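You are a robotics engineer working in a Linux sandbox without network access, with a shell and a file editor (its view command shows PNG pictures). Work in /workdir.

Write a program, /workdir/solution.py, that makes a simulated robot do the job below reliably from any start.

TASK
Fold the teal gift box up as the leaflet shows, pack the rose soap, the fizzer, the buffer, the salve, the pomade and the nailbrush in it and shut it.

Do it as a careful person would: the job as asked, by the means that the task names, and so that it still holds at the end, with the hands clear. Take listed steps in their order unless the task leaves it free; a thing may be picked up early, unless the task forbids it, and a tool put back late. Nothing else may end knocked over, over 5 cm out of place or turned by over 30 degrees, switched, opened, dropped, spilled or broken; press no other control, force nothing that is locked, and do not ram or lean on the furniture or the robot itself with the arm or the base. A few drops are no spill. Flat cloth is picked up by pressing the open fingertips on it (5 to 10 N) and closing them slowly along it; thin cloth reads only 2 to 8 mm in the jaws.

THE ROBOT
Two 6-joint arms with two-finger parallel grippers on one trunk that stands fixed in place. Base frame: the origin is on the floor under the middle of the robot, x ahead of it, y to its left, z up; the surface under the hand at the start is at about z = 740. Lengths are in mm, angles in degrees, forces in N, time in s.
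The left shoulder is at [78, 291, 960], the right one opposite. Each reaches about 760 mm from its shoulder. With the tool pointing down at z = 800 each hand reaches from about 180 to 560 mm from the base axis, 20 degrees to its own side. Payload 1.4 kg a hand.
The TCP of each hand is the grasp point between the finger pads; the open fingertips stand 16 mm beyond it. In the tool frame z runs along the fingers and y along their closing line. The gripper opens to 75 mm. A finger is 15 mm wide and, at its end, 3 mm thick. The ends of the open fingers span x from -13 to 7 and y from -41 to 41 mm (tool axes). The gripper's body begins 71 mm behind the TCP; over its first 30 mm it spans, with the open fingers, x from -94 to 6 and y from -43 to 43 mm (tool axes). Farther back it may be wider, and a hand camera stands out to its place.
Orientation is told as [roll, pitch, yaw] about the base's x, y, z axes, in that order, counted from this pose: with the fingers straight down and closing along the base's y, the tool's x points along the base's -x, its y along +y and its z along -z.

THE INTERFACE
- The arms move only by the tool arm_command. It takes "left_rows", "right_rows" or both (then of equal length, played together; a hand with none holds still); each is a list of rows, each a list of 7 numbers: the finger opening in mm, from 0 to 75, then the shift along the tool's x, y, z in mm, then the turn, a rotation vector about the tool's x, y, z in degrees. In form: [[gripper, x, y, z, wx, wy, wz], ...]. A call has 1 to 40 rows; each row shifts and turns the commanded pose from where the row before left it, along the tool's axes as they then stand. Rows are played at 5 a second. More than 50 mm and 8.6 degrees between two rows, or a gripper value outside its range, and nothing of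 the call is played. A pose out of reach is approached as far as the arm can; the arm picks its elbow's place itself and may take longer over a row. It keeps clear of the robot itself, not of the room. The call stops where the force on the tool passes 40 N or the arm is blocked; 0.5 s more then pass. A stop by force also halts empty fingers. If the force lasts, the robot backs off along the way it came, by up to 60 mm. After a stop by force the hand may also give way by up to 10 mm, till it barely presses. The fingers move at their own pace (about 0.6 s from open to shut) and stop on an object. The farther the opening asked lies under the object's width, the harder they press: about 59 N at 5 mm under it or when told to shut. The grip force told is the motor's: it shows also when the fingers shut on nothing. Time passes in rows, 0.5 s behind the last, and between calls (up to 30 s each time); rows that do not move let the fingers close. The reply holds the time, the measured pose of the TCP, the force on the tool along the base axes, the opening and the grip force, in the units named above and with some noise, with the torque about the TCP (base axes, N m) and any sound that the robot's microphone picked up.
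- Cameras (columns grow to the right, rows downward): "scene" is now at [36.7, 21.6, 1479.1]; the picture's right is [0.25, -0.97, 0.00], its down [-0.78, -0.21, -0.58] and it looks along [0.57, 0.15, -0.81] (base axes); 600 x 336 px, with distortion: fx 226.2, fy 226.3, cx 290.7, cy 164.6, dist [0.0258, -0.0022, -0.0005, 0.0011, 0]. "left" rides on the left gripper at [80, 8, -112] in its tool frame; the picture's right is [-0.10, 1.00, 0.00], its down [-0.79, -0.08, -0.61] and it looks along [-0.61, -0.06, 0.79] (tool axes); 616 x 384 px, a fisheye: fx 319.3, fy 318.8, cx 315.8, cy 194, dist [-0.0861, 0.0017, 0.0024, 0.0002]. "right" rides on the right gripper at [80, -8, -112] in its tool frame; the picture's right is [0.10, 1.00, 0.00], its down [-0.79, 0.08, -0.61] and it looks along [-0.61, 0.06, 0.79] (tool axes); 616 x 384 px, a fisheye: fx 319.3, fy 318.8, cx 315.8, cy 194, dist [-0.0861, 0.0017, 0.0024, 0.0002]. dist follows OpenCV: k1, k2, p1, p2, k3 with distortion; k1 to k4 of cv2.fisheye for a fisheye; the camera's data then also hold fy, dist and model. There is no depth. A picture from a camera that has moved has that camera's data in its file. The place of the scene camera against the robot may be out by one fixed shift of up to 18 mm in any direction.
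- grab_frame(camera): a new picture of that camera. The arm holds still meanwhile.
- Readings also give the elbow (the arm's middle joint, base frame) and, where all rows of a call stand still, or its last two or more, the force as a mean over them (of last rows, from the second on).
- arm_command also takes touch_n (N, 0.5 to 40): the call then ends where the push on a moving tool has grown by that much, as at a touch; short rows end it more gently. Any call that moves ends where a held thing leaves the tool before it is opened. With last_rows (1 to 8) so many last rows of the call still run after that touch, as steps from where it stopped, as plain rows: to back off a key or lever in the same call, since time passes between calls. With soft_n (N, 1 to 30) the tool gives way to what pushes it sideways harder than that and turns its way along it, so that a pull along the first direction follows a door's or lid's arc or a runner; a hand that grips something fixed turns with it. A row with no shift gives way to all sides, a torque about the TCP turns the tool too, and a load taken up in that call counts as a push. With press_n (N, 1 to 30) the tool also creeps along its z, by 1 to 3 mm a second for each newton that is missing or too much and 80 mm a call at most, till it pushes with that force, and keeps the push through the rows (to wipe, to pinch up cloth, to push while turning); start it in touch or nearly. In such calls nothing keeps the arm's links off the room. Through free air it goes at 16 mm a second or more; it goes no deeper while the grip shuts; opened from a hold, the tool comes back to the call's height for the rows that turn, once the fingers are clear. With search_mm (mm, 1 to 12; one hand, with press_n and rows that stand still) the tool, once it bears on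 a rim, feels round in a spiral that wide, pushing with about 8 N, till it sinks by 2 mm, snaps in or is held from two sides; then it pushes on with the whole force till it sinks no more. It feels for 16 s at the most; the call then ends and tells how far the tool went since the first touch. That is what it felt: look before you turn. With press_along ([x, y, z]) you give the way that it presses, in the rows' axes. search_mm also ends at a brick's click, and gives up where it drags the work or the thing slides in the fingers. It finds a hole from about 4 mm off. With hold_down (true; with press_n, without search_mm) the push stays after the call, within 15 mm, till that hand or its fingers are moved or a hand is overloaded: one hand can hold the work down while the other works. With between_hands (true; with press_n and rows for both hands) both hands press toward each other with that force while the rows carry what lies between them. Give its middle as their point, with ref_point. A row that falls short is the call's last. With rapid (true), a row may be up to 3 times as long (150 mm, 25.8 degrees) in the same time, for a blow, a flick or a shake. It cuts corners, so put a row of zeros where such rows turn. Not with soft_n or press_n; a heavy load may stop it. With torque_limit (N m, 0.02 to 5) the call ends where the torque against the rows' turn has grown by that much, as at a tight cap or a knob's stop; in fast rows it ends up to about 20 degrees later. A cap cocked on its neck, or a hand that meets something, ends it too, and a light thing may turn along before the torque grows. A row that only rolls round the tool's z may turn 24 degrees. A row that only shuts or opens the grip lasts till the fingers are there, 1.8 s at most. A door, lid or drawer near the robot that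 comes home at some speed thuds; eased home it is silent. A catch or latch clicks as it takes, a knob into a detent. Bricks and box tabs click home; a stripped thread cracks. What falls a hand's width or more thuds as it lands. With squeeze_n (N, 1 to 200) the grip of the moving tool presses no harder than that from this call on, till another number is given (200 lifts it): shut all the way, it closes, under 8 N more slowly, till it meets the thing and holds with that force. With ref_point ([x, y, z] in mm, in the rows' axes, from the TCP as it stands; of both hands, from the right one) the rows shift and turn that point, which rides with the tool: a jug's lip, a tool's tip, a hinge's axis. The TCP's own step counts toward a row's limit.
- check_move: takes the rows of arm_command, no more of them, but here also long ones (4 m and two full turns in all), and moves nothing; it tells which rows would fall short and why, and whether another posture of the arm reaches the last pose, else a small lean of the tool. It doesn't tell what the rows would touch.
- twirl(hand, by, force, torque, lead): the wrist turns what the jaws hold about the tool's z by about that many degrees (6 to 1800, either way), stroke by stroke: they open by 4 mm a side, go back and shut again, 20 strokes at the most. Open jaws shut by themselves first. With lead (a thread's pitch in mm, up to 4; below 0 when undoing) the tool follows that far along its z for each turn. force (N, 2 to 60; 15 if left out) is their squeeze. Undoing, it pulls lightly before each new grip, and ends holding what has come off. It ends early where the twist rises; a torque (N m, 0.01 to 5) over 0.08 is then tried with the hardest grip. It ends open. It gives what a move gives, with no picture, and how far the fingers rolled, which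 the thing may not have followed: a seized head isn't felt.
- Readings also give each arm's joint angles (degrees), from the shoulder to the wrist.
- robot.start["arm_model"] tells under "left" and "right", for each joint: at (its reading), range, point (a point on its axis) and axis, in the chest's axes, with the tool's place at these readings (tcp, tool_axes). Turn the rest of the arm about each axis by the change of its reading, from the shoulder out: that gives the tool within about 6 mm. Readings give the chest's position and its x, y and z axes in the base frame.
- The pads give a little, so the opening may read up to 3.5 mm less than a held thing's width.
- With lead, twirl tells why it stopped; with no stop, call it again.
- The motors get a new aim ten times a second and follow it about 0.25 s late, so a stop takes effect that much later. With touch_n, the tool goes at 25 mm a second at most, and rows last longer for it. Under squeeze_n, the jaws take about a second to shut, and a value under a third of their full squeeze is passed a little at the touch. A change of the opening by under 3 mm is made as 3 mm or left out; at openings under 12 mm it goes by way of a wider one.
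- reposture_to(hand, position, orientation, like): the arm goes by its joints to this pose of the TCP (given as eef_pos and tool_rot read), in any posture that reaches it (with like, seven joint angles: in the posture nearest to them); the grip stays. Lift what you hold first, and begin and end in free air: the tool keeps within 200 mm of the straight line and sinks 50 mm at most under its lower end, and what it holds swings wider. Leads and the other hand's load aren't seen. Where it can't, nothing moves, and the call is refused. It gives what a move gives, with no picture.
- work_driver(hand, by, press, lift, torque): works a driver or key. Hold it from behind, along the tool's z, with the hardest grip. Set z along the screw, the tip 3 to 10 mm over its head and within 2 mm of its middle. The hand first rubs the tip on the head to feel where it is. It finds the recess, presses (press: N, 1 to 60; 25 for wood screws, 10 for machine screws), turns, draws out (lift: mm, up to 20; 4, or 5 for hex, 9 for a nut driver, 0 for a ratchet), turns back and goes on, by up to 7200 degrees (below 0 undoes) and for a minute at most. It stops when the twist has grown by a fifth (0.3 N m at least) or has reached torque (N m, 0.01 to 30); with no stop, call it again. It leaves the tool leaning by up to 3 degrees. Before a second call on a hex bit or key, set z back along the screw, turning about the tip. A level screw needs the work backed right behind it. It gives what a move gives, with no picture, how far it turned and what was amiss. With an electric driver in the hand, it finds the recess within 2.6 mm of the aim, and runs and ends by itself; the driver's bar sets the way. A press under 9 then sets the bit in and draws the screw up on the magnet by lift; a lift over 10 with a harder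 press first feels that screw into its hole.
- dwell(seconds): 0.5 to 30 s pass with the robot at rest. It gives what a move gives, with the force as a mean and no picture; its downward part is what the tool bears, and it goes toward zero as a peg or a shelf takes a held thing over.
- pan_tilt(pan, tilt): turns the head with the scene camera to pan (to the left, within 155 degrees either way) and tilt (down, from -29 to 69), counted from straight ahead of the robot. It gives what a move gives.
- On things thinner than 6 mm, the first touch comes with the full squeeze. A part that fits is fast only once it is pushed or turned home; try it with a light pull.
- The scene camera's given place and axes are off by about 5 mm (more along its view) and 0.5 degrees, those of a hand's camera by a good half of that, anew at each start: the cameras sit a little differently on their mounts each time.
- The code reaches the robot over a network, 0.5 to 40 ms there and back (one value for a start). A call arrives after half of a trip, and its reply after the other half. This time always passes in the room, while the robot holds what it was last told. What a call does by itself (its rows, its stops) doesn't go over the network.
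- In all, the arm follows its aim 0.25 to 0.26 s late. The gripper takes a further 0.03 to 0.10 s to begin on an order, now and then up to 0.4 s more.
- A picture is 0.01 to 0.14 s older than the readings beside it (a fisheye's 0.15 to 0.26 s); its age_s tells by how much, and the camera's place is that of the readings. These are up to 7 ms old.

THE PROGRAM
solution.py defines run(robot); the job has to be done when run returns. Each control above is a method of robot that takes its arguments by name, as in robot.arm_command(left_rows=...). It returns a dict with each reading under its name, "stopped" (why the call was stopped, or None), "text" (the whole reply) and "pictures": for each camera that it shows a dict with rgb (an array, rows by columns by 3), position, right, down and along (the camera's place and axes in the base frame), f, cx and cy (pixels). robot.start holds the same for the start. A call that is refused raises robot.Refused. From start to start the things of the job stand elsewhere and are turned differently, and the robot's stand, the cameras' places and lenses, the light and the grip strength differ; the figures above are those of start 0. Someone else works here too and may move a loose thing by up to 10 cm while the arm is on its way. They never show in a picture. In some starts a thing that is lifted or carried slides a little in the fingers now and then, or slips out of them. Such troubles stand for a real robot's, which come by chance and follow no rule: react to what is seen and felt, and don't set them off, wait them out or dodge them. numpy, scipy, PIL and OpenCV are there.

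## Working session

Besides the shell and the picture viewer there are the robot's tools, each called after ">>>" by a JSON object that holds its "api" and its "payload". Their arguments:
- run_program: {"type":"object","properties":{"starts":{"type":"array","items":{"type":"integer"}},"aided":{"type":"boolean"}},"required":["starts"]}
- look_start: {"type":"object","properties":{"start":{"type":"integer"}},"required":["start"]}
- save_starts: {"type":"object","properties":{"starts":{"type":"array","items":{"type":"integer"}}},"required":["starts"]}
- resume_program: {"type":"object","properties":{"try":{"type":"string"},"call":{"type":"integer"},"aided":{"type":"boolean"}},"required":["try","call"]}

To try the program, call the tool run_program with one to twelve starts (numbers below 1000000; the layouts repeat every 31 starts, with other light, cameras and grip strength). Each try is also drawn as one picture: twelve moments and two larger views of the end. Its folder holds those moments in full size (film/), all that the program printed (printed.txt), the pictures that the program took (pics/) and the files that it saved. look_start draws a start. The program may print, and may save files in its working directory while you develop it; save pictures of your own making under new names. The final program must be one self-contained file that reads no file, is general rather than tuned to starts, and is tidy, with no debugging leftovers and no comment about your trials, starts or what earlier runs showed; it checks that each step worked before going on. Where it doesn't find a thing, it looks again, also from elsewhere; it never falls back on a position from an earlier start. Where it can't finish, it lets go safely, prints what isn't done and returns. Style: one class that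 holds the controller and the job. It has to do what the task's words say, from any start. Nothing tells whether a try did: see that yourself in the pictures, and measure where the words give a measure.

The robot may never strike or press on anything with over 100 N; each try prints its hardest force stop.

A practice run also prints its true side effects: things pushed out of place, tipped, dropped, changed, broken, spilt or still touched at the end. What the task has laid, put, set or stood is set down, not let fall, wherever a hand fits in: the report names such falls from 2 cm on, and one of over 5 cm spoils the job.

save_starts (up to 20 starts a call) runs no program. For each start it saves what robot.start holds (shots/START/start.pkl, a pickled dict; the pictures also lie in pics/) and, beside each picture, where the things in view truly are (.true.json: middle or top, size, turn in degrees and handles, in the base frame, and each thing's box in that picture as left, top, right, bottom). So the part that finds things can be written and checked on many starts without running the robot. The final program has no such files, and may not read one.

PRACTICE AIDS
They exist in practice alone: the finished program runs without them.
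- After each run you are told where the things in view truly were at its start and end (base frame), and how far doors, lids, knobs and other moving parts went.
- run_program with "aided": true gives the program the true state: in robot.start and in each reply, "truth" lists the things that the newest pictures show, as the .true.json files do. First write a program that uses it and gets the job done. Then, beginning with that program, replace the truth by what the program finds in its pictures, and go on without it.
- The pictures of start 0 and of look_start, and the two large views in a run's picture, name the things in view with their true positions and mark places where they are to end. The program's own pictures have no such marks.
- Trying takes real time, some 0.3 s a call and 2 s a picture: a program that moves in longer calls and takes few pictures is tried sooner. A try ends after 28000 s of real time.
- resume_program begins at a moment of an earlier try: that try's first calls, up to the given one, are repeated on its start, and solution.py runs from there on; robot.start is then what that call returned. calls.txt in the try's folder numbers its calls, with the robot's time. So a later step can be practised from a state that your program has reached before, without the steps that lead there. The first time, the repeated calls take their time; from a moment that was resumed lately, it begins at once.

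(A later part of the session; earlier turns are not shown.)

>>> {"api": "run_program", "payload": {"starts": [5,9,25,27,13,16,18,29], "aided": true}}

```text
start 5: the program ran to its end; ended at 1854 s after 995 calls; force stops 0; side effects: none; picture: runs/088_start5/film.png
truly, at the start (base frame, mm): teal gift box middle [433.0, -56.0, 741.0], turned -179.0 degrees; rose soap middle [587.0, -453.0, 750.0], turned -76.0 degrees; teal gift box inside top [433.0, -57.0, 743.0], turned -179.0 degrees; fizzer middle [392.0, -531.0, 750.0], turned 71.0 degrees; buffer middle [429.0, 189.0, 750.0], turned -11.0 degrees; salve middle [323.0, -353.0, 749.0], turned -65.0 degrees; pomade middle [256.0, 18.0, 749.0], turned 12.0 degrees; nailbrush middle [502.0, 289.0, 750.0], turned -123.0 degrees; teal gift box right lid wing middle [327.0, -268.0, 741.0], turned to 0.0 degrees (shut 90.0, open 0.0); teal gift box right back ear middle [315.0, -164.0, 741.0], turned to 0.0 degrees (shut 90.0, open 0.0); teal gift box lid middle [437.0, -263.0, 741.0], turned to 0.0 degrees (shut 90.0, open 0.0); teal gift box back wall middle [436.0, -162.0, 741.0], turned to -0.0 degrees (shut 90.0, open 0.0); teal gift box right side middle [312.0, -58.0, 741.0], turned to 0.0 degrees (shut 90.0, open 0.0); teal gift box lid flap middle [439.0, -359.0, 741.0], turned to 0.0 degrees (shut 90.0, open 0.0); teal gift box left lid wing middle [548.0, -264.0, 741.0], turned to 0.0 degrees (shut 90.0, open 0.0); teal gift box left back ear middle [556.0, -159.0, 741.0], turned to 0.0 degrees (shut 90.0, open 0.0)
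truly, at the end (base frame, mm): teal gift box middle [411.0, 107.0, 743.0], turned 179.0 degrees; rose soap middle [427.0, -439.0, 750.0], turned -30.0 degrees; teal gift box inside top [411.0, 105.0, 744.0], turned 179.0 degrees; fizzer middle [392.0, -531.0, 750.0], turned 71.0 degrees; buffer middle [334.0, 321.0, 750.0], turned 1.0 degrees; salve middle [505.0, -430.0, 749.0], turned -34.0 degrees; pomade middle [411.0, 282.0, 749.0], turned 72.0 degrees; nailbrush middle [502.0, 289.0, 750.0], turned -123.0 degrees; teal gift box right front ear middle [344.0, 186.0, 769.0], turned to 89.6 degrees (shut 90.0, open 0.0); teal gift box wall top middle [412.0, 185.0, 794.0], turned to 83.4 degrees (shut 90.0, open 0.0); teal gift box front wall middle [412.0, 189.0, 769.0], turned to 89.4 degrees (shut 90.0, open 0.0); teal gift box inner wall middle [412.0, 181.0, 770.0], turned to 95.7 degrees (shut 90.0, open 0.0); teal gift box lid flap middle [408.0, -197.0, 742.0], turned to 0.2 degrees (shut 90.0, open 0.0)
truly, parts that move: teal gift box right lid wing turns from 90 (shut) to 0 (open) degrees: 0 at the start, 0 to 159.9 on the way, 89.2 at the end; teal gift box right back ear turns from 90 (shut) to 0 (open) degrees: 0 at the start, -6.9 to 143.8 on the way, 77.4 at the end; teal gift box lid turns from 90 (shut) to 0 (open) degrees: 0 at the start, 0 to 0.4 on the way, 0.2 at the end; teal gift box back wall turns from 90 (shut) to 0 (open) degrees: -0 at the start, -0.2 to 1.3 on the way, 0.7 at the end; teal gift box right side turns from 90 (shut) to 0 (open) degrees: 0 at the start, 0 to 137.9 on the way, 89 at the end; teal gift box lid flap turns from 90 (shut) to 0 (open) degrees: 0 at the start, 0 to 0.2 on the way, 0.2 at the end; teal gift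 box left lid wing turns from 90 (shut) to 0 (open) degrees: 0 at the start, 0 to 166.4 on the way, 93 at the end; teal gift box left back ear turns from 90 (shut) to 0 (open) degrees: 0 at the start, -39.6 to 146.6 on the way, 75.8 at the end
FAILED in lid_edges 995 AssertionError('gave up') 644 roll_in: the inner wall does not ; 924 fold: the box is not where it ; 935 fold: the box is not where it ; 946 fold: the box is not where it ; 957 fold: the box is not where it ; 968 fold: the box is not where it ; 979 fold: the box is not where it ; 990 fold: the box is not where it

start 9: the program ran to its end; ended at 500 s after 275 calls; force stops 0; side effects: none; picture: runs/088_start9/film.png
truly, at the start (base frame, mm): teal gift box middle [508.0, -153.0, 741.0], turned -10.0 degrees; rose soap middle [376.0, -388.0, 750.0], turned -158.0 degrees; teal gift box inside top [509.0, -151.0, 743.0], turned -10.0 degrees; fizzer middle [592.0, -390.0, 750.0], turned -36.0 degrees; buffer middle [524.0, 260.0, 750.0], turned -82.0 degrees; salve middle [492.0, -395.0, 749.0], turned 113.0 degrees; pomade middle [770.0, 147.0, 749.0], turned 130.0 degrees; nailbrush middle [405.0, 222.0, 750.0], turned 69.0 degrees; teal gift box left back ear middle [408.0, -28.0, 741.0], turned to 0.0 degrees (shut 90.0, open 0.0); teal gift box left lid wing middle [436.0, 74.0, 741.0], turned to 0.0 degrees (shut 90.0, open 0.0); teal gift box left side middle [389.0, -132.0, 741.0], turned to 0.0 degrees (shut 90.0, open 0.0); teal gift box lid middle [544.0, 52.0, 741.0], turned to 0.0 degrees (shut 90.0, open 0.0); teal gift box back wall middle [527.0, -48.0, 741.0], turned to -0.0 degrees (shut 90.0, open 0.0); teal gift box left front ear middle [371.0,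 -237.0, 741.0], turned to -0.0 degrees (shut 90.0, open 0.0); teal gift box lid flap middle [561.0, 147.0, 741.0], turned to 0.0 degrees (shut 90.0, open 0.0); teal gift box inner wall middle [480.0, -312.0, 741.0], turned to 0.0 degrees (shut 90.0, open 0.0)
truly, at the end (base frame, mm): teal gift box middle [508.0, -153.0, 741.0], turned -10.0 degrees; rose soap middle [376.0, -388.0, 750.0], turned -158.0 degrees; teal gift box inside top [509.0, -151.0, 743.0], turned -10.0 degrees; fizzer middle [440.0, -436.0, 750.0], turned -29.0 degrees; buffer middle [412.0, 382.0, 750.0], turned 0.0 degrees; salve middle [492.0, -395.0, 749.0], turned 113.0 degrees; pomade middle [770.0, 147.0, 749.0], turned 130.0 degrees; nailbrush middle [516.0, 354.0, 750.0], turned 0.0 degrees; teal gift box left front ear middle [371.0, -237.0, 741.0], turned to -0.0 degrees (shut 90.0, open 0.0); teal gift box inner wall middle [480.0, -312.0, 741.0], turned to 0.0 degrees (shut 90.0, open 0.0); teal gift box wall top middle [485.0, -285.0, 741.0], turned to -0.0 degrees (shut 90.0, open 0.0); teal gift box front wall middle [490.0, -257.0, 741.0], turned to -0.0 degrees (shut 90.0, open 0.0)
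truly, parts that move: teal gift box left back ear turns from 90 (shut) to 0 (open) degrees: 0 at the start, 0 to 0 on the way, 0 at the end; teal gift box left lid wing turns from 90 (shut) to 0 (open) degrees: 0 at the start, 0 to 0 on the way, 0 at the end; teal gift box left side turns from 90 (shut) to 0 (open) degrees: 0 at the start, 0 to 0 on the way, 0 at the end; teal gift box lid turns from 90 (shut) to 0 (open) degrees: 0 at the start, 0 to 0 on the way, 0 at the end; teal gift box back wall turns from 90 (shut) to 0 (open) degrees: -0 at the start, -0 to -0 on the way, -0 at the end; teal gift box left front ear turns from 90 (shut) to 0 (open) degrees: -0 at the start, -0 to -0 on the way, -0 at the end; teal gift box lid flap turns from 90 (shut) to 0 (open) degrees: 0 at the start, 0 to 0 on the way, 0 at the end; teal gift box inner wall turns from 90 (shut) to 0 (open) degrees: 0 at the start, 0 to 0 on the way, 0 at the end
FAILED in clear_table 275 AssertionError('gave up') 180 add_line: the left hand cannot rea; 195 add_line: the left hand cannot rea; 210 add_line: the left hand cannot rea; 225 add_line: the left hand cannot rea; 240 add_line: the left hand cannot rea; 255 add_line: the left hand cannot rea; 270 add_line: the left hand cannot rea

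start 25: the program ran to its end; ended at 2115 s after 1105 calls; force stops 0; side effects: none; picture: runs/088_start25/film.png
truly, at the start (base frame, mm): teal gift box middle [446.0, 75.0, 741.0], turned 25.0 degrees; rose soap middle [371.0, -243.0, 750.0], turned 20.0 degrees; teal gift box inside top [445.0, 77.0, 743.0], turned 25.0 degrees; fizzer middle [424.0, -398.0, 750.0], turned 136.0 degrees; buffer middle [530.0, 355.0, 750.0], turned -126.0 degrees; salve middle [489.0, -169.0, 749.0], turned 91.0 degrees; pomade middle [577.0, 507.0, 749.0], turned -163.0 degrees; nailbrush middle [753.0, 376.0, 750.0], turned 85.0 degrees; teal gift box lid flap middle [316.0, 350.0, 741.0], turned to 0.0 degrees (shut 90.0, open 0.0); teal gift box right lid wing middle [456.0, 313.0, 741.0], turned to 0.0 degrees (shut 90.0, open 0.0); teal gift box lid middle [357.0, 263.0, 741.0], turned to -0.0 degrees (shut 90.0, open 0.0); teal gift box left lid wing middle [256.0, 218.0, 741.0], turned to 0.0 degrees (shut 90.0, open 0.0)
truly, at the end (base frame, mm): teal gift box middle [386.0, -91.0, 741.0], turned 0.0 degrees; teal gift box inside top [386.0, -89.0, 743.0], turned 0.0 degrees; buffer middle [440.0, -64.0, 753.0], turned 90.0 degrees; pomade middle [384.0, -60.0, 752.0], turned 77.0 degrees; nailbrush middle [329.0, -64.0, 753.0], turned -90.0 degrees; teal gift box left front ear middle [318.0, -169.0, 766.0], turned to 89.6 degrees (shut 90.0, open 0.0); teal gift box wall top middle [386.0, -169.0, 791.0], turned to 88.4 degrees (shut 90.0, open 0.0); teal gift box front wall middle [386.0, -172.0, 766.0], turned to 89.4 degrees (shut 90.0, open 0.0); teal gift box inner wall middle [386.0, -165.0, 767.0], turned to 90.8 degrees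 (shut 90.0, open 0.0)
truly, parts that move: teal gift box lid flap turns from 90 (shut) to 0 (open) degrees: 0 at the start, 0 to 101.3 on the way, 85 at the end; teal gift box right lid wing turns from 90 (shut) to 0 (open) degrees: 0 at the start, 0 to 163.9 on the way, 88.7 at the end; teal gift box lid turns from 90 (shut) to 0 (open) degrees: -0 at the start, -0.6 to 94.7 on the way, 94.7 at the end; teal gift box left lid wing turns from 90 (shut) to 0 (open) degrees: 0 at the start, 0 to 162.1 on the way, 90.7 at the end; teal gift box back wall turns from 90 (shut) to 0 (open) degrees: -0 at the start, -0.5 to 90.6 on the way, 87.6 at the end; teal gift box left back ear turns from 90 (shut) to 0 (open) degrees: 0 at the start, -12.8 to 172 on the way, 89.5 at the end; teal gift box left side turns from 90 (shut) to 0 (open) degrees: 0 at the start, 0 to 140.7 on the way, 89.3 at the end; teal gift box right back ear turns from 90 (shut) to 0 (open) degrees: 0 at the start, -10.5 to 172 on the way, 89.5 at the end
DONE

start 27: the program ran to its end; ended at 2272 s after 1194 calls; force stops 1, the hardest at 40 N; side effects: none; picture: runs/088_start27/film.png
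truly, at the start (base frame, mm): teal gift box middle [443.0, -57.0, 741.0], turned -4.0 degrees; rose soap middle [521.0, -359.0, 750.0], turned 127.0 degrees; teal gift box inside top [443.0, -56.0, 743.0], turned -4.0 degrees; fizzer middle [363.0, -293.0, 750.0], turned 160.0 degrees; buffer middle [272.0, 157.0, 750.0], turned -61.0 degrees; salve middle [506.0, -479.0, 749.0], turned -135.0 degrees; pomade middle [700.0, 76.0, 749.0], turned -127.0 degrees; nailbrush middle [420.0, 318.0, 750.0], turned -139.0 degrees; teal gift box left back ear middle [330.0, 57.0, 741.0], turned to 0.0 degrees (shut 90.0, open 0.0); teal gift box left lid wing middle [347.0, 160.0, 741.0], turned to 0.0 degrees (shut 90.0, open 0.0); teal gift box left side middle [322.0, -49.0, 741.0], turned to 0.0 degrees (shut 90.0, open 0.0); teal gift box back wall middle [450.0, 49.0, 741.0], turned to -0.0 degrees (shut 90.0, open 0.0); teal gift box lid middle [457.0, 149.0, 741.0], turned to 0.0 degrees (shut 90.0, open 0.0); teal gift box left front ear middle [315.0, -156.0, 741.0], turned to -0.0 degrees (shut 90.0, open 0.0); teal gift box lid flap middle [464.0, 246.0, 741.0], turned to 0.0 degrees (shut 90.0, open 0.0); teal gift box wall top middle [434.0, -191.0, 741.0], turned to -0.0 degrees (shut 90.0, open 0.0)
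truly, at the end (base frame, mm): teal gift box middle [390.0, -75.0, 741.0], turned 0.0 degrees; teal gift box inside top [390.0, -73.0, 743.0], turned 0.0 degrees; buffer middle [445.0, -43.0, 753.0], turned -90.0 degrees; pomade middle [387.0, -43.0, 752.0], turned -33.0 degrees; nailbrush middle [330.0, -46.0, 753.0], turned 91.0 degrees; teal gift box left front ear middle [323.0, -153.0, 766.0], turned to 89.6 degrees (shut 90.0, open 0.0); teal gift box wall top middle [390.0, -153.0, 791.0], turned to 88.2 degrees (shut 90.0, open 0.0); teal gift box front wall middle [390.0, -157.0, 766.0], turned to 89.4 degrees (shut 90.0, open 0.0); teal gift box inner wall middle [390.0, -149.0, 767.0], turned to 91.0 degrees (shut 90.0, open 0.0); teal gift box lid flap middle [390.0, -145.0, 768.0], turned to 86.4 degrees (shut 90.0, open 0.0)
truly, parts that move: teal gift box left back ear turns from 90 (shut) to 0 (open) degrees: 0 at the start, -12.3 to 172 on the way, 89.5 at the end; teal gift box left lid wing turns from 90 (shut) to 0 (open) degrees: 0 at the start, 0 to 160.8 on the way, 89 at the end; teal gift box left side turns from 90 (shut) to 0 (open) degrees: 0 at the start, 0 to 140.4 on the way, 89.2 at the end; teal gift box back wall turns from 90 (shut) to 0 (open) degrees: -0 at the start, -1.7 to 90.6 on the way, 87.5 at the end; teal gift box lid turns from 90 (shut) to 0 (open) degrees: 0 at the start, -0.5 to 93.3 on the way, 93.3 at the end; teal gift box left front ear turns from 90 (shut) to 0 (open) degrees: -0 at the start, -12.3 to 143.1 on the way, 89.6 at the end; teal gift box lid flap turns from 90 (shut) to 0 (open) degrees: 0 at the start, 0 to 105.8 on the way, 86.4 at the end; teal gift box wall top turns from 90 (shut) to 0 (open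) degrees: -0 at the start, -0.4 to 89.6 on the way, 88.2 at the end
DONE

start 13: the program ran to its end; ended at 2537 s after 1318 calls; force stops 2, the hardest at 40 N; side effects: none; picture: runs/088_start13/film.png
truly, at the start (base frame, mm): teal gift box middle [403.0, -71.0, 741.0], turned -1.0 degrees; rose soap middle [397.0, -323.0, 750.0], turned -7.0 degrees; teal gift box inside top [403.0, -70.0, 743.0], turned -1.0 degrees; fizzer middle [476.0, -370.0, 750.0], turned 78.0 degrees; buffer middle [215.0, 158.0, 750.0], turned 158.0 degrees; salve middle [366.0, -457.0, 749.0], turned 74.0 degrees; pomade middle [260.0, 259.0, 749.0], turned 91.0 degrees; nailbrush middle [687.0, 195.0, 750.0], turned 118.0 degrees; teal gift box left front ear middle [280.0, -177.0, 741.0], turned to -0.0 degrees (shut 90.0, open 0.0); teal gift box wall top middle [401.0, -206.0, 741.0], turned to -0.0 degrees (shut 90.0, open 0.0); teal gift box inner wall middle [401.0, -233.0, 741.0], turned to -0.0 degrees (shut 90.0, open 0.0); teal gift box front wall middle [402.0, -178.0, 741.0], turned to -0.0 degrees (shut 90.0, open 0.0); teal gift box left side middle [282.0, -70.0, 741.0], turned to 0.0 degrees (shut 90.0, open 0.0); teal gift box left back ear middle [283.0, 36.0, 741.0], turned to 0.0 degrees (shut 90.0, open 0.0); teal gift box left lid wing middle [295.0, 140.0, 741.0], turned to 0.0 degrees (shut 90.0, open 0.0); teal gift box right front ear middle [523.0, -180.0, 741.0], turned to -0.0 degrees (shut 90.0, open 0.0)
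truly, at the end (base frame, mm): teal gift box middle [388.0, -88.0, 741.0], turned 0.0 degrees; teal gift box inside top [388.0, -87.0, 743.0], turned 0.0 degrees; buffer middle [440.0, -60.0, 753.0], turned 91.0 degrees; pomade middle [383.0, -59.0, 752.0], turned -60.0 degrees; nailbrush middle [330.0, -65.0, 753.0], turned 90.0 degrees; teal gift box left front ear middle [320.0, -167.0, 766.0], turned to 89.6 degrees (shut 90.0, open 0.0); teal gift box wall top middle [388.0, -167.0, 791.0], turned to 88.1 degrees (shut 90.0, open 0.0); teal gift box front wall middle [388.0, -170.0, 766.0], turned to 89.4 degrees (shut 90.0, open 0.0); teal gift box inner wall middle [388.0, -163.0, 767.0], turned to 91.0 degrees (shut 90.0, open 0.0)
truly, parts that move: teal gift box left front ear turns from 90 (shut) to 0 (open) degrees: -0 at the start, -8.2 to 145.3 on the way, 89.6 at the end; teal gift box wall top turns from 90 (shut) to 0 (open) degrees: -0 at the start, -0.4 to 89.7 on the way, 88.1 at the end; teal gift box inner wall turns from 90 (shut) to 0 (open) degrees: -0 at the start, -0 to 125.4 on the way, 91 at the end; teal gift box front wall turns from 90 (shut) to 0 (open) degrees: -0 at the start, -0.8 to 94.3 on the way, 89.4 at the end; teal gift box left side turns from 90 (shut) to 0 (open) degrees: 0 at the start, 0 to 138.6 on the way, 89.7 at the end; teal gift box left back ear turns from 90 (shut) to 0 (open) degrees: 0 at the start, -8.2 to 172 on the way, 89.5 at the end; teal gift box left lid wing turns from 90 (shut) to 0 (open) degrees: 0 at the start, 0 to 161.3 on the way, 89.9 at the end; teal gift box right front ear turns from 90 (shut) to 0 (open) degrees: -0 at the start, -9.9 to 146.9 on the way, 89.6 at the end
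DONE 292 bend_over: force at 40 N (the readi; 457 plan_pinch: the near wall is out of ; 1247 f: forced

start 16: the program ran to its end; ended at 2280 s after 1218 calls; force stops 1, the hardest at 40 N; side effects: none; picture: runs/088_start16/film.png
truly, at the start (base frame, mm): teal gift box middle [439.0, 64.0, 741.0], turned -13.0 degrees; rose soap middle [341.0, -411.0, 750.0], turned 64.0 degrees; teal gift box inside top [439.0, 66.0, 743.0], turned -13.0 degrees; fizzer middle [467.0, -256.0, 750.0], turned 71.0 degrees; buffer middle [665.0, 282.0, 750.0], turned 68.0 degrees; salve middle [639.0, -287.0, 749.0], turned 39.0 degrees; pomade middle [704.0, 389.0, 749.0], turned -174.0 degrees; nailbrush middle [371.0, 442.0, 750.0], turned 57.0 degrees; teal gift box left front ear middle [296.0, -13.0, 741.0], turned to -0.0 degrees (shut 90.0, open 0.0); teal gift box inner wall middle [402.0, -93.0, 741.0], turned to -0.0 degrees (shut 90.0, open 0.0); teal gift box wall top middle [408.0, -66.0, 741.0], turned to -0.0 degrees (shut 90.0, open 0.0); teal gift box front wall middle [415.0, -39.0, 741.0], turned to -0.0 degrees (shut 90.0, open 0.0); teal gift box left side middle [321.0, 92.0, 741.0], turned to 0.0 degrees (shut 90.0, open 0.0); teal gift box left lid wing middle [378.0, 294.0, 741.0], turned to 0.0 degrees (shut 90.0, open 0.0); teal gift box lid flap middle [507.0, 360.0, 741.0], turned to 0.0 degrees (shut 90.0, open 0.0); teal gift box right front ear middle [532.0, -68.0, 741.0], turned to -0.0 degrees (shut 90.0, open 0.0)
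truly, at the end (base frame, mm): teal gift box middle [382.0, -76.0, 741.0], turned 1.0 degrees; teal gift box inside top [382.0, -74.0, 743.0], turned 1.0 degrees; buffer middle [433.0, -44.0, 753.0], turned 91.0 degrees; pomade middle [378.0, -42.0, 752.0], turned 99.0 degrees; nailbrush middle [323.0, -48.0, 753.0], turned -89.0 degrees; teal gift box left front ear middle [315.0, -155.0, 766.0], turned to 89.6 degrees (shut 90.0, open 0.0); teal gift box wall top middle [383.0, -154.0, 791.0], turned to 89.3 degrees (shut 90.0, open 0.0); teal gift box front wall middle [383.0, -158.0, 766.0], turned to 89.4 degrees (shut 90.0, open 0.0); teal gift box inner wall middle [383.0, -150.0, 767.0], turned to 89.9 degrees (shut 90.0, open 0.0); teal gift box lid flap middle [383.0, -146.0, 768.0], turned to 86.2 degrees (shut 90.0, open 0.0)
truly, parts that move: teal gift box left front ear turns from 90 (shut) to 0 (open) degrees: -0 at the start, -21.7 to 142.8 on the way, 89.6 at the end; teal gift box inner wall turns from 90 (shut) to 0 (open) degrees: -0 at the start, -0 to 126.8 on the way, 89.9 at the end; teal gift box wall top turns from 90 (shut) to 0 (open) degrees: -0 at the start, -0.5 to 90.7 on the way, 89.3 at the end; teal gift box front wall turns from 90 (shut) to 0 (open) degrees: -0 at the start, -0.9 to 91.2 on the way, 89.4 at the end; teal gift box left side turns from 90 (shut) to 0 (open) degrees: 0 at the start, 0 to 143.9 on the way, 89.3 at the end; teal gift box left lid wing turns from 90 (shut) to 0 (open) degrees: 0 at the start, 0 to 164.1 on the way, 90.9 at the end; teal gift box lid flap turns from 90 (shut) to 0 (open) degrees: 0 at the start, 0 to 105.1 on the way, 86.2 at the end; teal gift box right front ear turns from 90 (shut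) to 0 (open) degrees: -0 at the start, -5.5 to 146.2 on the way, 89.6 at the end
DONE 264 pry: force at 40 N (the readi

start 18: the program ran to its end; ended at 2346 s after 1262 calls; force stops 1, the hardest at 40 N; side effects: none; picture: runs/088_start18/film.png
truly, at the start (base frame, mm): teal gift box middle [476.0, -173.0, 741.0], turned 17.0 degrees; rose soap middle [574.0, -479.0, 750.0], turned -62.0 degrees; teal gift box inside top [475.0, -171.0, 743.0], turned 17.0 degrees; fizzer middle [415.0, -474.0, 750.0], turned -132.0 degrees; buffer middle [448.0, 196.0, 750.0], turned -174.0 degrees; salve middle [621.0, -406.0, 749.0], turned 91.0 degrees; pomade middle [629.0, 244.0, 749.0], turned -170.0 degrees; nailbrush middle [646.0, 65.0, 750.0], turned 131.0 degrees; teal gift box left side middle [359.0, -207.0, 741.0], turned to 0.0 degrees (shut 90.0, open 0.0); teal gift box left front ear middle [390.0, -310.0, 741.0], turned to -0.0 degrees (shut 90.0, open 0.0); teal gift box left back ear middle [330.0, -106.0, 741.0], turned to 0.0 degrees (shut 90.0, open 0.0); teal gift box front wall middle [506.0, -275.0, 741.0], turned to -0.0 degrees (shut 90.0, open 0.0); teal gift box back wall middle [445.0, -71.0, 741.0], turned to -0.0 degrees (shut 90.0, open 0.0); teal gift box wall top middle [514.0, -302.0, 741.0], turned to -0.0 degrees (shut 90.0, open 0.0); teal gift box left lid wing middle [309.0, -3.0, 741.0], turned to 0.0 degrees (shut 90.0, open 0.0); teal gift box inner wall middle [522.0, -328.0, 741.0], turned to -0.0 degrees (shut 90.0, open 0.0)
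truly, at the end (base frame, mm): teal gift box middle [382.0, -72.0, 741.0], turned -1.0 degrees; teal gift box inside top [382.0, -70.0, 743.0], turned -1.0 degrees; buffer middle [434.0, -46.0, 753.0], turned 90.0 degrees; pomade middle [379.0, -40.0, 752.0], turned 99.0 degrees; nailbrush middle [325.0, -48.0, 753.0], turned 90.0 degrees; teal gift box left front ear middle [314.0, -149.0, 766.0], turned to 89.6 degrees (shut 90.0, open 0.0); teal gift box wall top middle [381.0, -150.0, 791.0], turned to 88.4 degrees (shut 90.0, open 0.0); teal gift box front wall middle [381.0, -154.0, 766.0], turned to 89.4 degrees (shut 90.0, open 0.0)
truly, parts that move: teal gift box left side turns from 90 (shut) to 0 (open) degrees: 0 at the start, 0 to 138.5 on the way, 89.2 at the end; teal gift box left front ear turns from 90 (shut) to 0 (open) degrees: -0 at the start, -8.1 to 144.7 on the way, 89.6 at the end; teal gift box left back ear turns from 90 (shut) to 0 (open) degrees: 0 at the start, -8.1 to 172 on the way, 89.5 at the end; teal gift box front wall turns from 90 (shut) to 0 (open) degrees: -0 at the start, -1.8 to 92.9 on the way, 89.4 at the end; teal gift box back wall turns from 90 (shut) to 0 (open) degrees: -0 at the start, -1.2 to 90.6 on the way, 87.5 at the end; teal gift box wall top turns from 90 (shut) to 0 (open) degrees: -0 at the start, -0.6 to 89.8 on the way, 88.4 at the end; teal gift box left lid wing turns from 90 (shut) to 0 (open) degrees: 0 at the start, 0 to 161.6 on the way, 92.2 at the end; teal gift box inner wall turns from 90 (shut) to 0 (open) degrees: -0 at the start, -0 to 125.7 on the way, 90.8 at the end
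DONE 169 inspect: the salve is not where i; 822 bend_over: force at 40 N (the readi

start 29: the program ran to its end; ended at 2733 s after 1447 calls; force stops 4, the hardest at 55 N; side effects: none; picture: runs/088_start29/film.png
truly, at the start (base frame, mm): teal gift box middle [417.0, -123.0, 741.0], turned 2.0 degrees; rose soap middle [292.0, -339.0, 750.0], turned 51.0 degrees; teal gift box inside top [417.0, -121.0, 743.0], turned 2.0 degrees; fizzer middle [405.0, -369.0, 750.0], turned -40.0 degrees; buffer middle [558.0, 159.0, 750.0], turned -54.0 degrees; salve middle [665.0, -253.0, 749.0], turned -148.0 degrees; pomade middle [323.0, 267.0, 749.0], turned -31.0 degrees; nailbrush middle [469.0, 305.0, 750.0], turned 12.0 degrees; teal gift box left lid wing middle [300.0, 84.0, 741.0], turned to 0.0 degrees (shut 90.0, open 0.0); teal gift box left front ear middle [300.0, -234.0, 741.0], turned to -0.0 degrees (shut 90.0, open 0.0); teal gift box lid middle [411.0, 84.0, 741.0], turned to 0.0 degrees (shut 90.0, open 0.0); teal gift box front wall middle [421.0, -229.0, 741.0], turned to -0.0 degrees (shut 90.0, open 0.0); teal gift box wall top middle [421.0, -257.0, 741.0], turned to -0.0 degrees (shut 90.0, open 0.0); teal gift box left side middle [296.0, -127.0, 741.0], turned to 0.0 degrees (shut 90.0, open 0.0); teal gift box inner wall middle [422.0, -285.0, 741.0], turned to -0.0 degrees (shut 90.0, open 0.0); teal gift box left back ear middle [293.0, -21.0, 741.0], turned to 0.0 degrees (shut 90.0, open 0.0)
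truly, at the end (base frame, mm): teal gift box middle [377.0, -80.0, 741.0], turned -1.0 degrees; teal gift box inside top [377.0, -78.0, 743.0], turned -1.0 degrees; buffer middle [429.0, -57.0, 753.0], turned -90.0 degrees; pomade middle [373.0, -50.0, 752.0], turned -121.0 degrees; nailbrush middle [317.0, -50.0, 753.0], turned -90.0 degrees; teal gift box wall top middle [376.0, -159.0, 791.0], turned to 88.9 degrees (shut 90.0, open 0.0); teal gift box left front ear middle [308.0, -158.0, 766.0], turned to 89.6 degrees (shut 90.0, open 0.0); teal gift box front wall middle [376.0, -162.0, 766.0], turned to 89.4 degrees (shut 90.0, open 0.0); teal gift box inner wall middle [376.0, -155.0, 767.0], turned to 90.3 degrees (shut 90.0, open 0.0); teal gift box lid flap middle [376.0, -150.0, 770.0], turned to 86.9 degrees (shut 90.0, open 0.0)
truly, parts that move: teal gift box left lid wing turns from 90 (shut) to 0 (open) degrees: 0 at the start, 0 to 170.1 on the way, 93.6 at the end; teal gift box left front ear turns from 90 (shut) to 0 (open) degrees: -0 at the start, -20.4 to 144.9 on the way, 89.6 at the end; teal gift box lid turns from 90 (shut) to 0 (open) degrees: 0 at the start, -0.5 to 92.8 on the way, 92.8 at the end; teal gift box front wall turns from 90 (shut) to 0 (open) degrees: -0 at the start, -0.4 to 90.9 on the way, 89.4 at the end; teal gift box wall top turns from 90 (shut) to 0 (open) degrees: -0 at the start, -0.9 to 90.3 on the way, 88.9 at the end; teal gift box left side turns from 90 (shut) to 0 (open) degrees: 0 at the start, 0 to 143.5 on the way, 89.2 at the end; teal gift box inner wall turns from 90 (shut) to 0 (open) degrees: -0 at the start, -0 to 127 on the way, 90.3 at the end; teal gift box left back ear turns from 90 (shut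) to 0 (open) degrees: 0 at the start, -20.4 to 172 on the way, 89.4 at the end
DONE 179 inspect: the buffer is not where ; 430 pry: force at 40 N (the readi; 466 pinch: force at 55 N (the readi; 532 bend_over: force at 40 N (the readi; 600 bend_over: force at 40 N (the readi; 1339 bring_lid_over: the box is not where it ; 1384 f: forced
```

```bash
cd /workdir && ls && wc -l src/*.py && cat build.py
```

```text
af.py
al.py
bak_087
build.py
cal31.pkl
calb0.pkl
calb13.pkl
calb31.pkl
calb4.pkl
dev
e0.py
e1.py
e2.py
e3_rise.py
e4.py
e5.py
e6.py
e7.py
eg.py
eg2.py
ev.py
evc.py
fl.py
flatfit.py
fo.py
hg.py
hg2.py
hg3.py
hg4.py
items_data.py
last.sh
lib.py
log.pkl
mk.sh
mock.py
mont.py
mx.py
pics
rc.py
replay.py
runs
shots
sight.pkl
solution.py
src
start0
sub.py
sv.py
t1.py
t10.py
t11.py
t12.py
t13.py
t14.py
t15.py
t16.py
t17.py
t18.py
t19.py
t2.py
t20.py
t2b.py
t3.py
t3b.py
t4.py
t5.py
t6.py
t7.py
t8.py
t9.py
tc.py
tr.py
v
vf.py
vl.py
wr.py
x1.py
   485 src/a_head.py
   121 src/a_items.py
   280 src/b_motion.py
   185 src/c_sight.py
   249 src/d_fold.py
   341 src/e_tray.py
   262 src/f_items.py
    70 src/g_job.py
   122 src/z_dev.py
  2115 total
"""build.py [run:mark:steps,comma ...] [extra.py]  -> dev solution.py"""
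import sys,glob,pickle,os
src=''.join(open(f).read() for f in sorted(glob.glob('src/[a-x]*.py')))+open('src/z_dev.py').read()
S=[];extra=''
for a in sys.argv[1:]:
    if a.endswith('.py'): extra=open(a).read(); continue
    d,m,steps=a.split(':'); d=sorted(glob.glob(f'runs/{d}*'))[0]; st=pickle.load(open(d+'/marks.pkl','rb'))[m]; print('resume',os.path.basename(d),'call',pickle.loads(st)['n'])
    S.append((st,steps.split(',')))
src+=f"\nRETRY={os.environ.get('RETRY','1')!='0'}\nSTEPS={S[0][1] if S else None}\n{extra}\nSTATE={S[0][0] if S else None!r}\nSTATES={S if len(S)>1 else []!r}\n"
open('solution.py','w').write(src)
```

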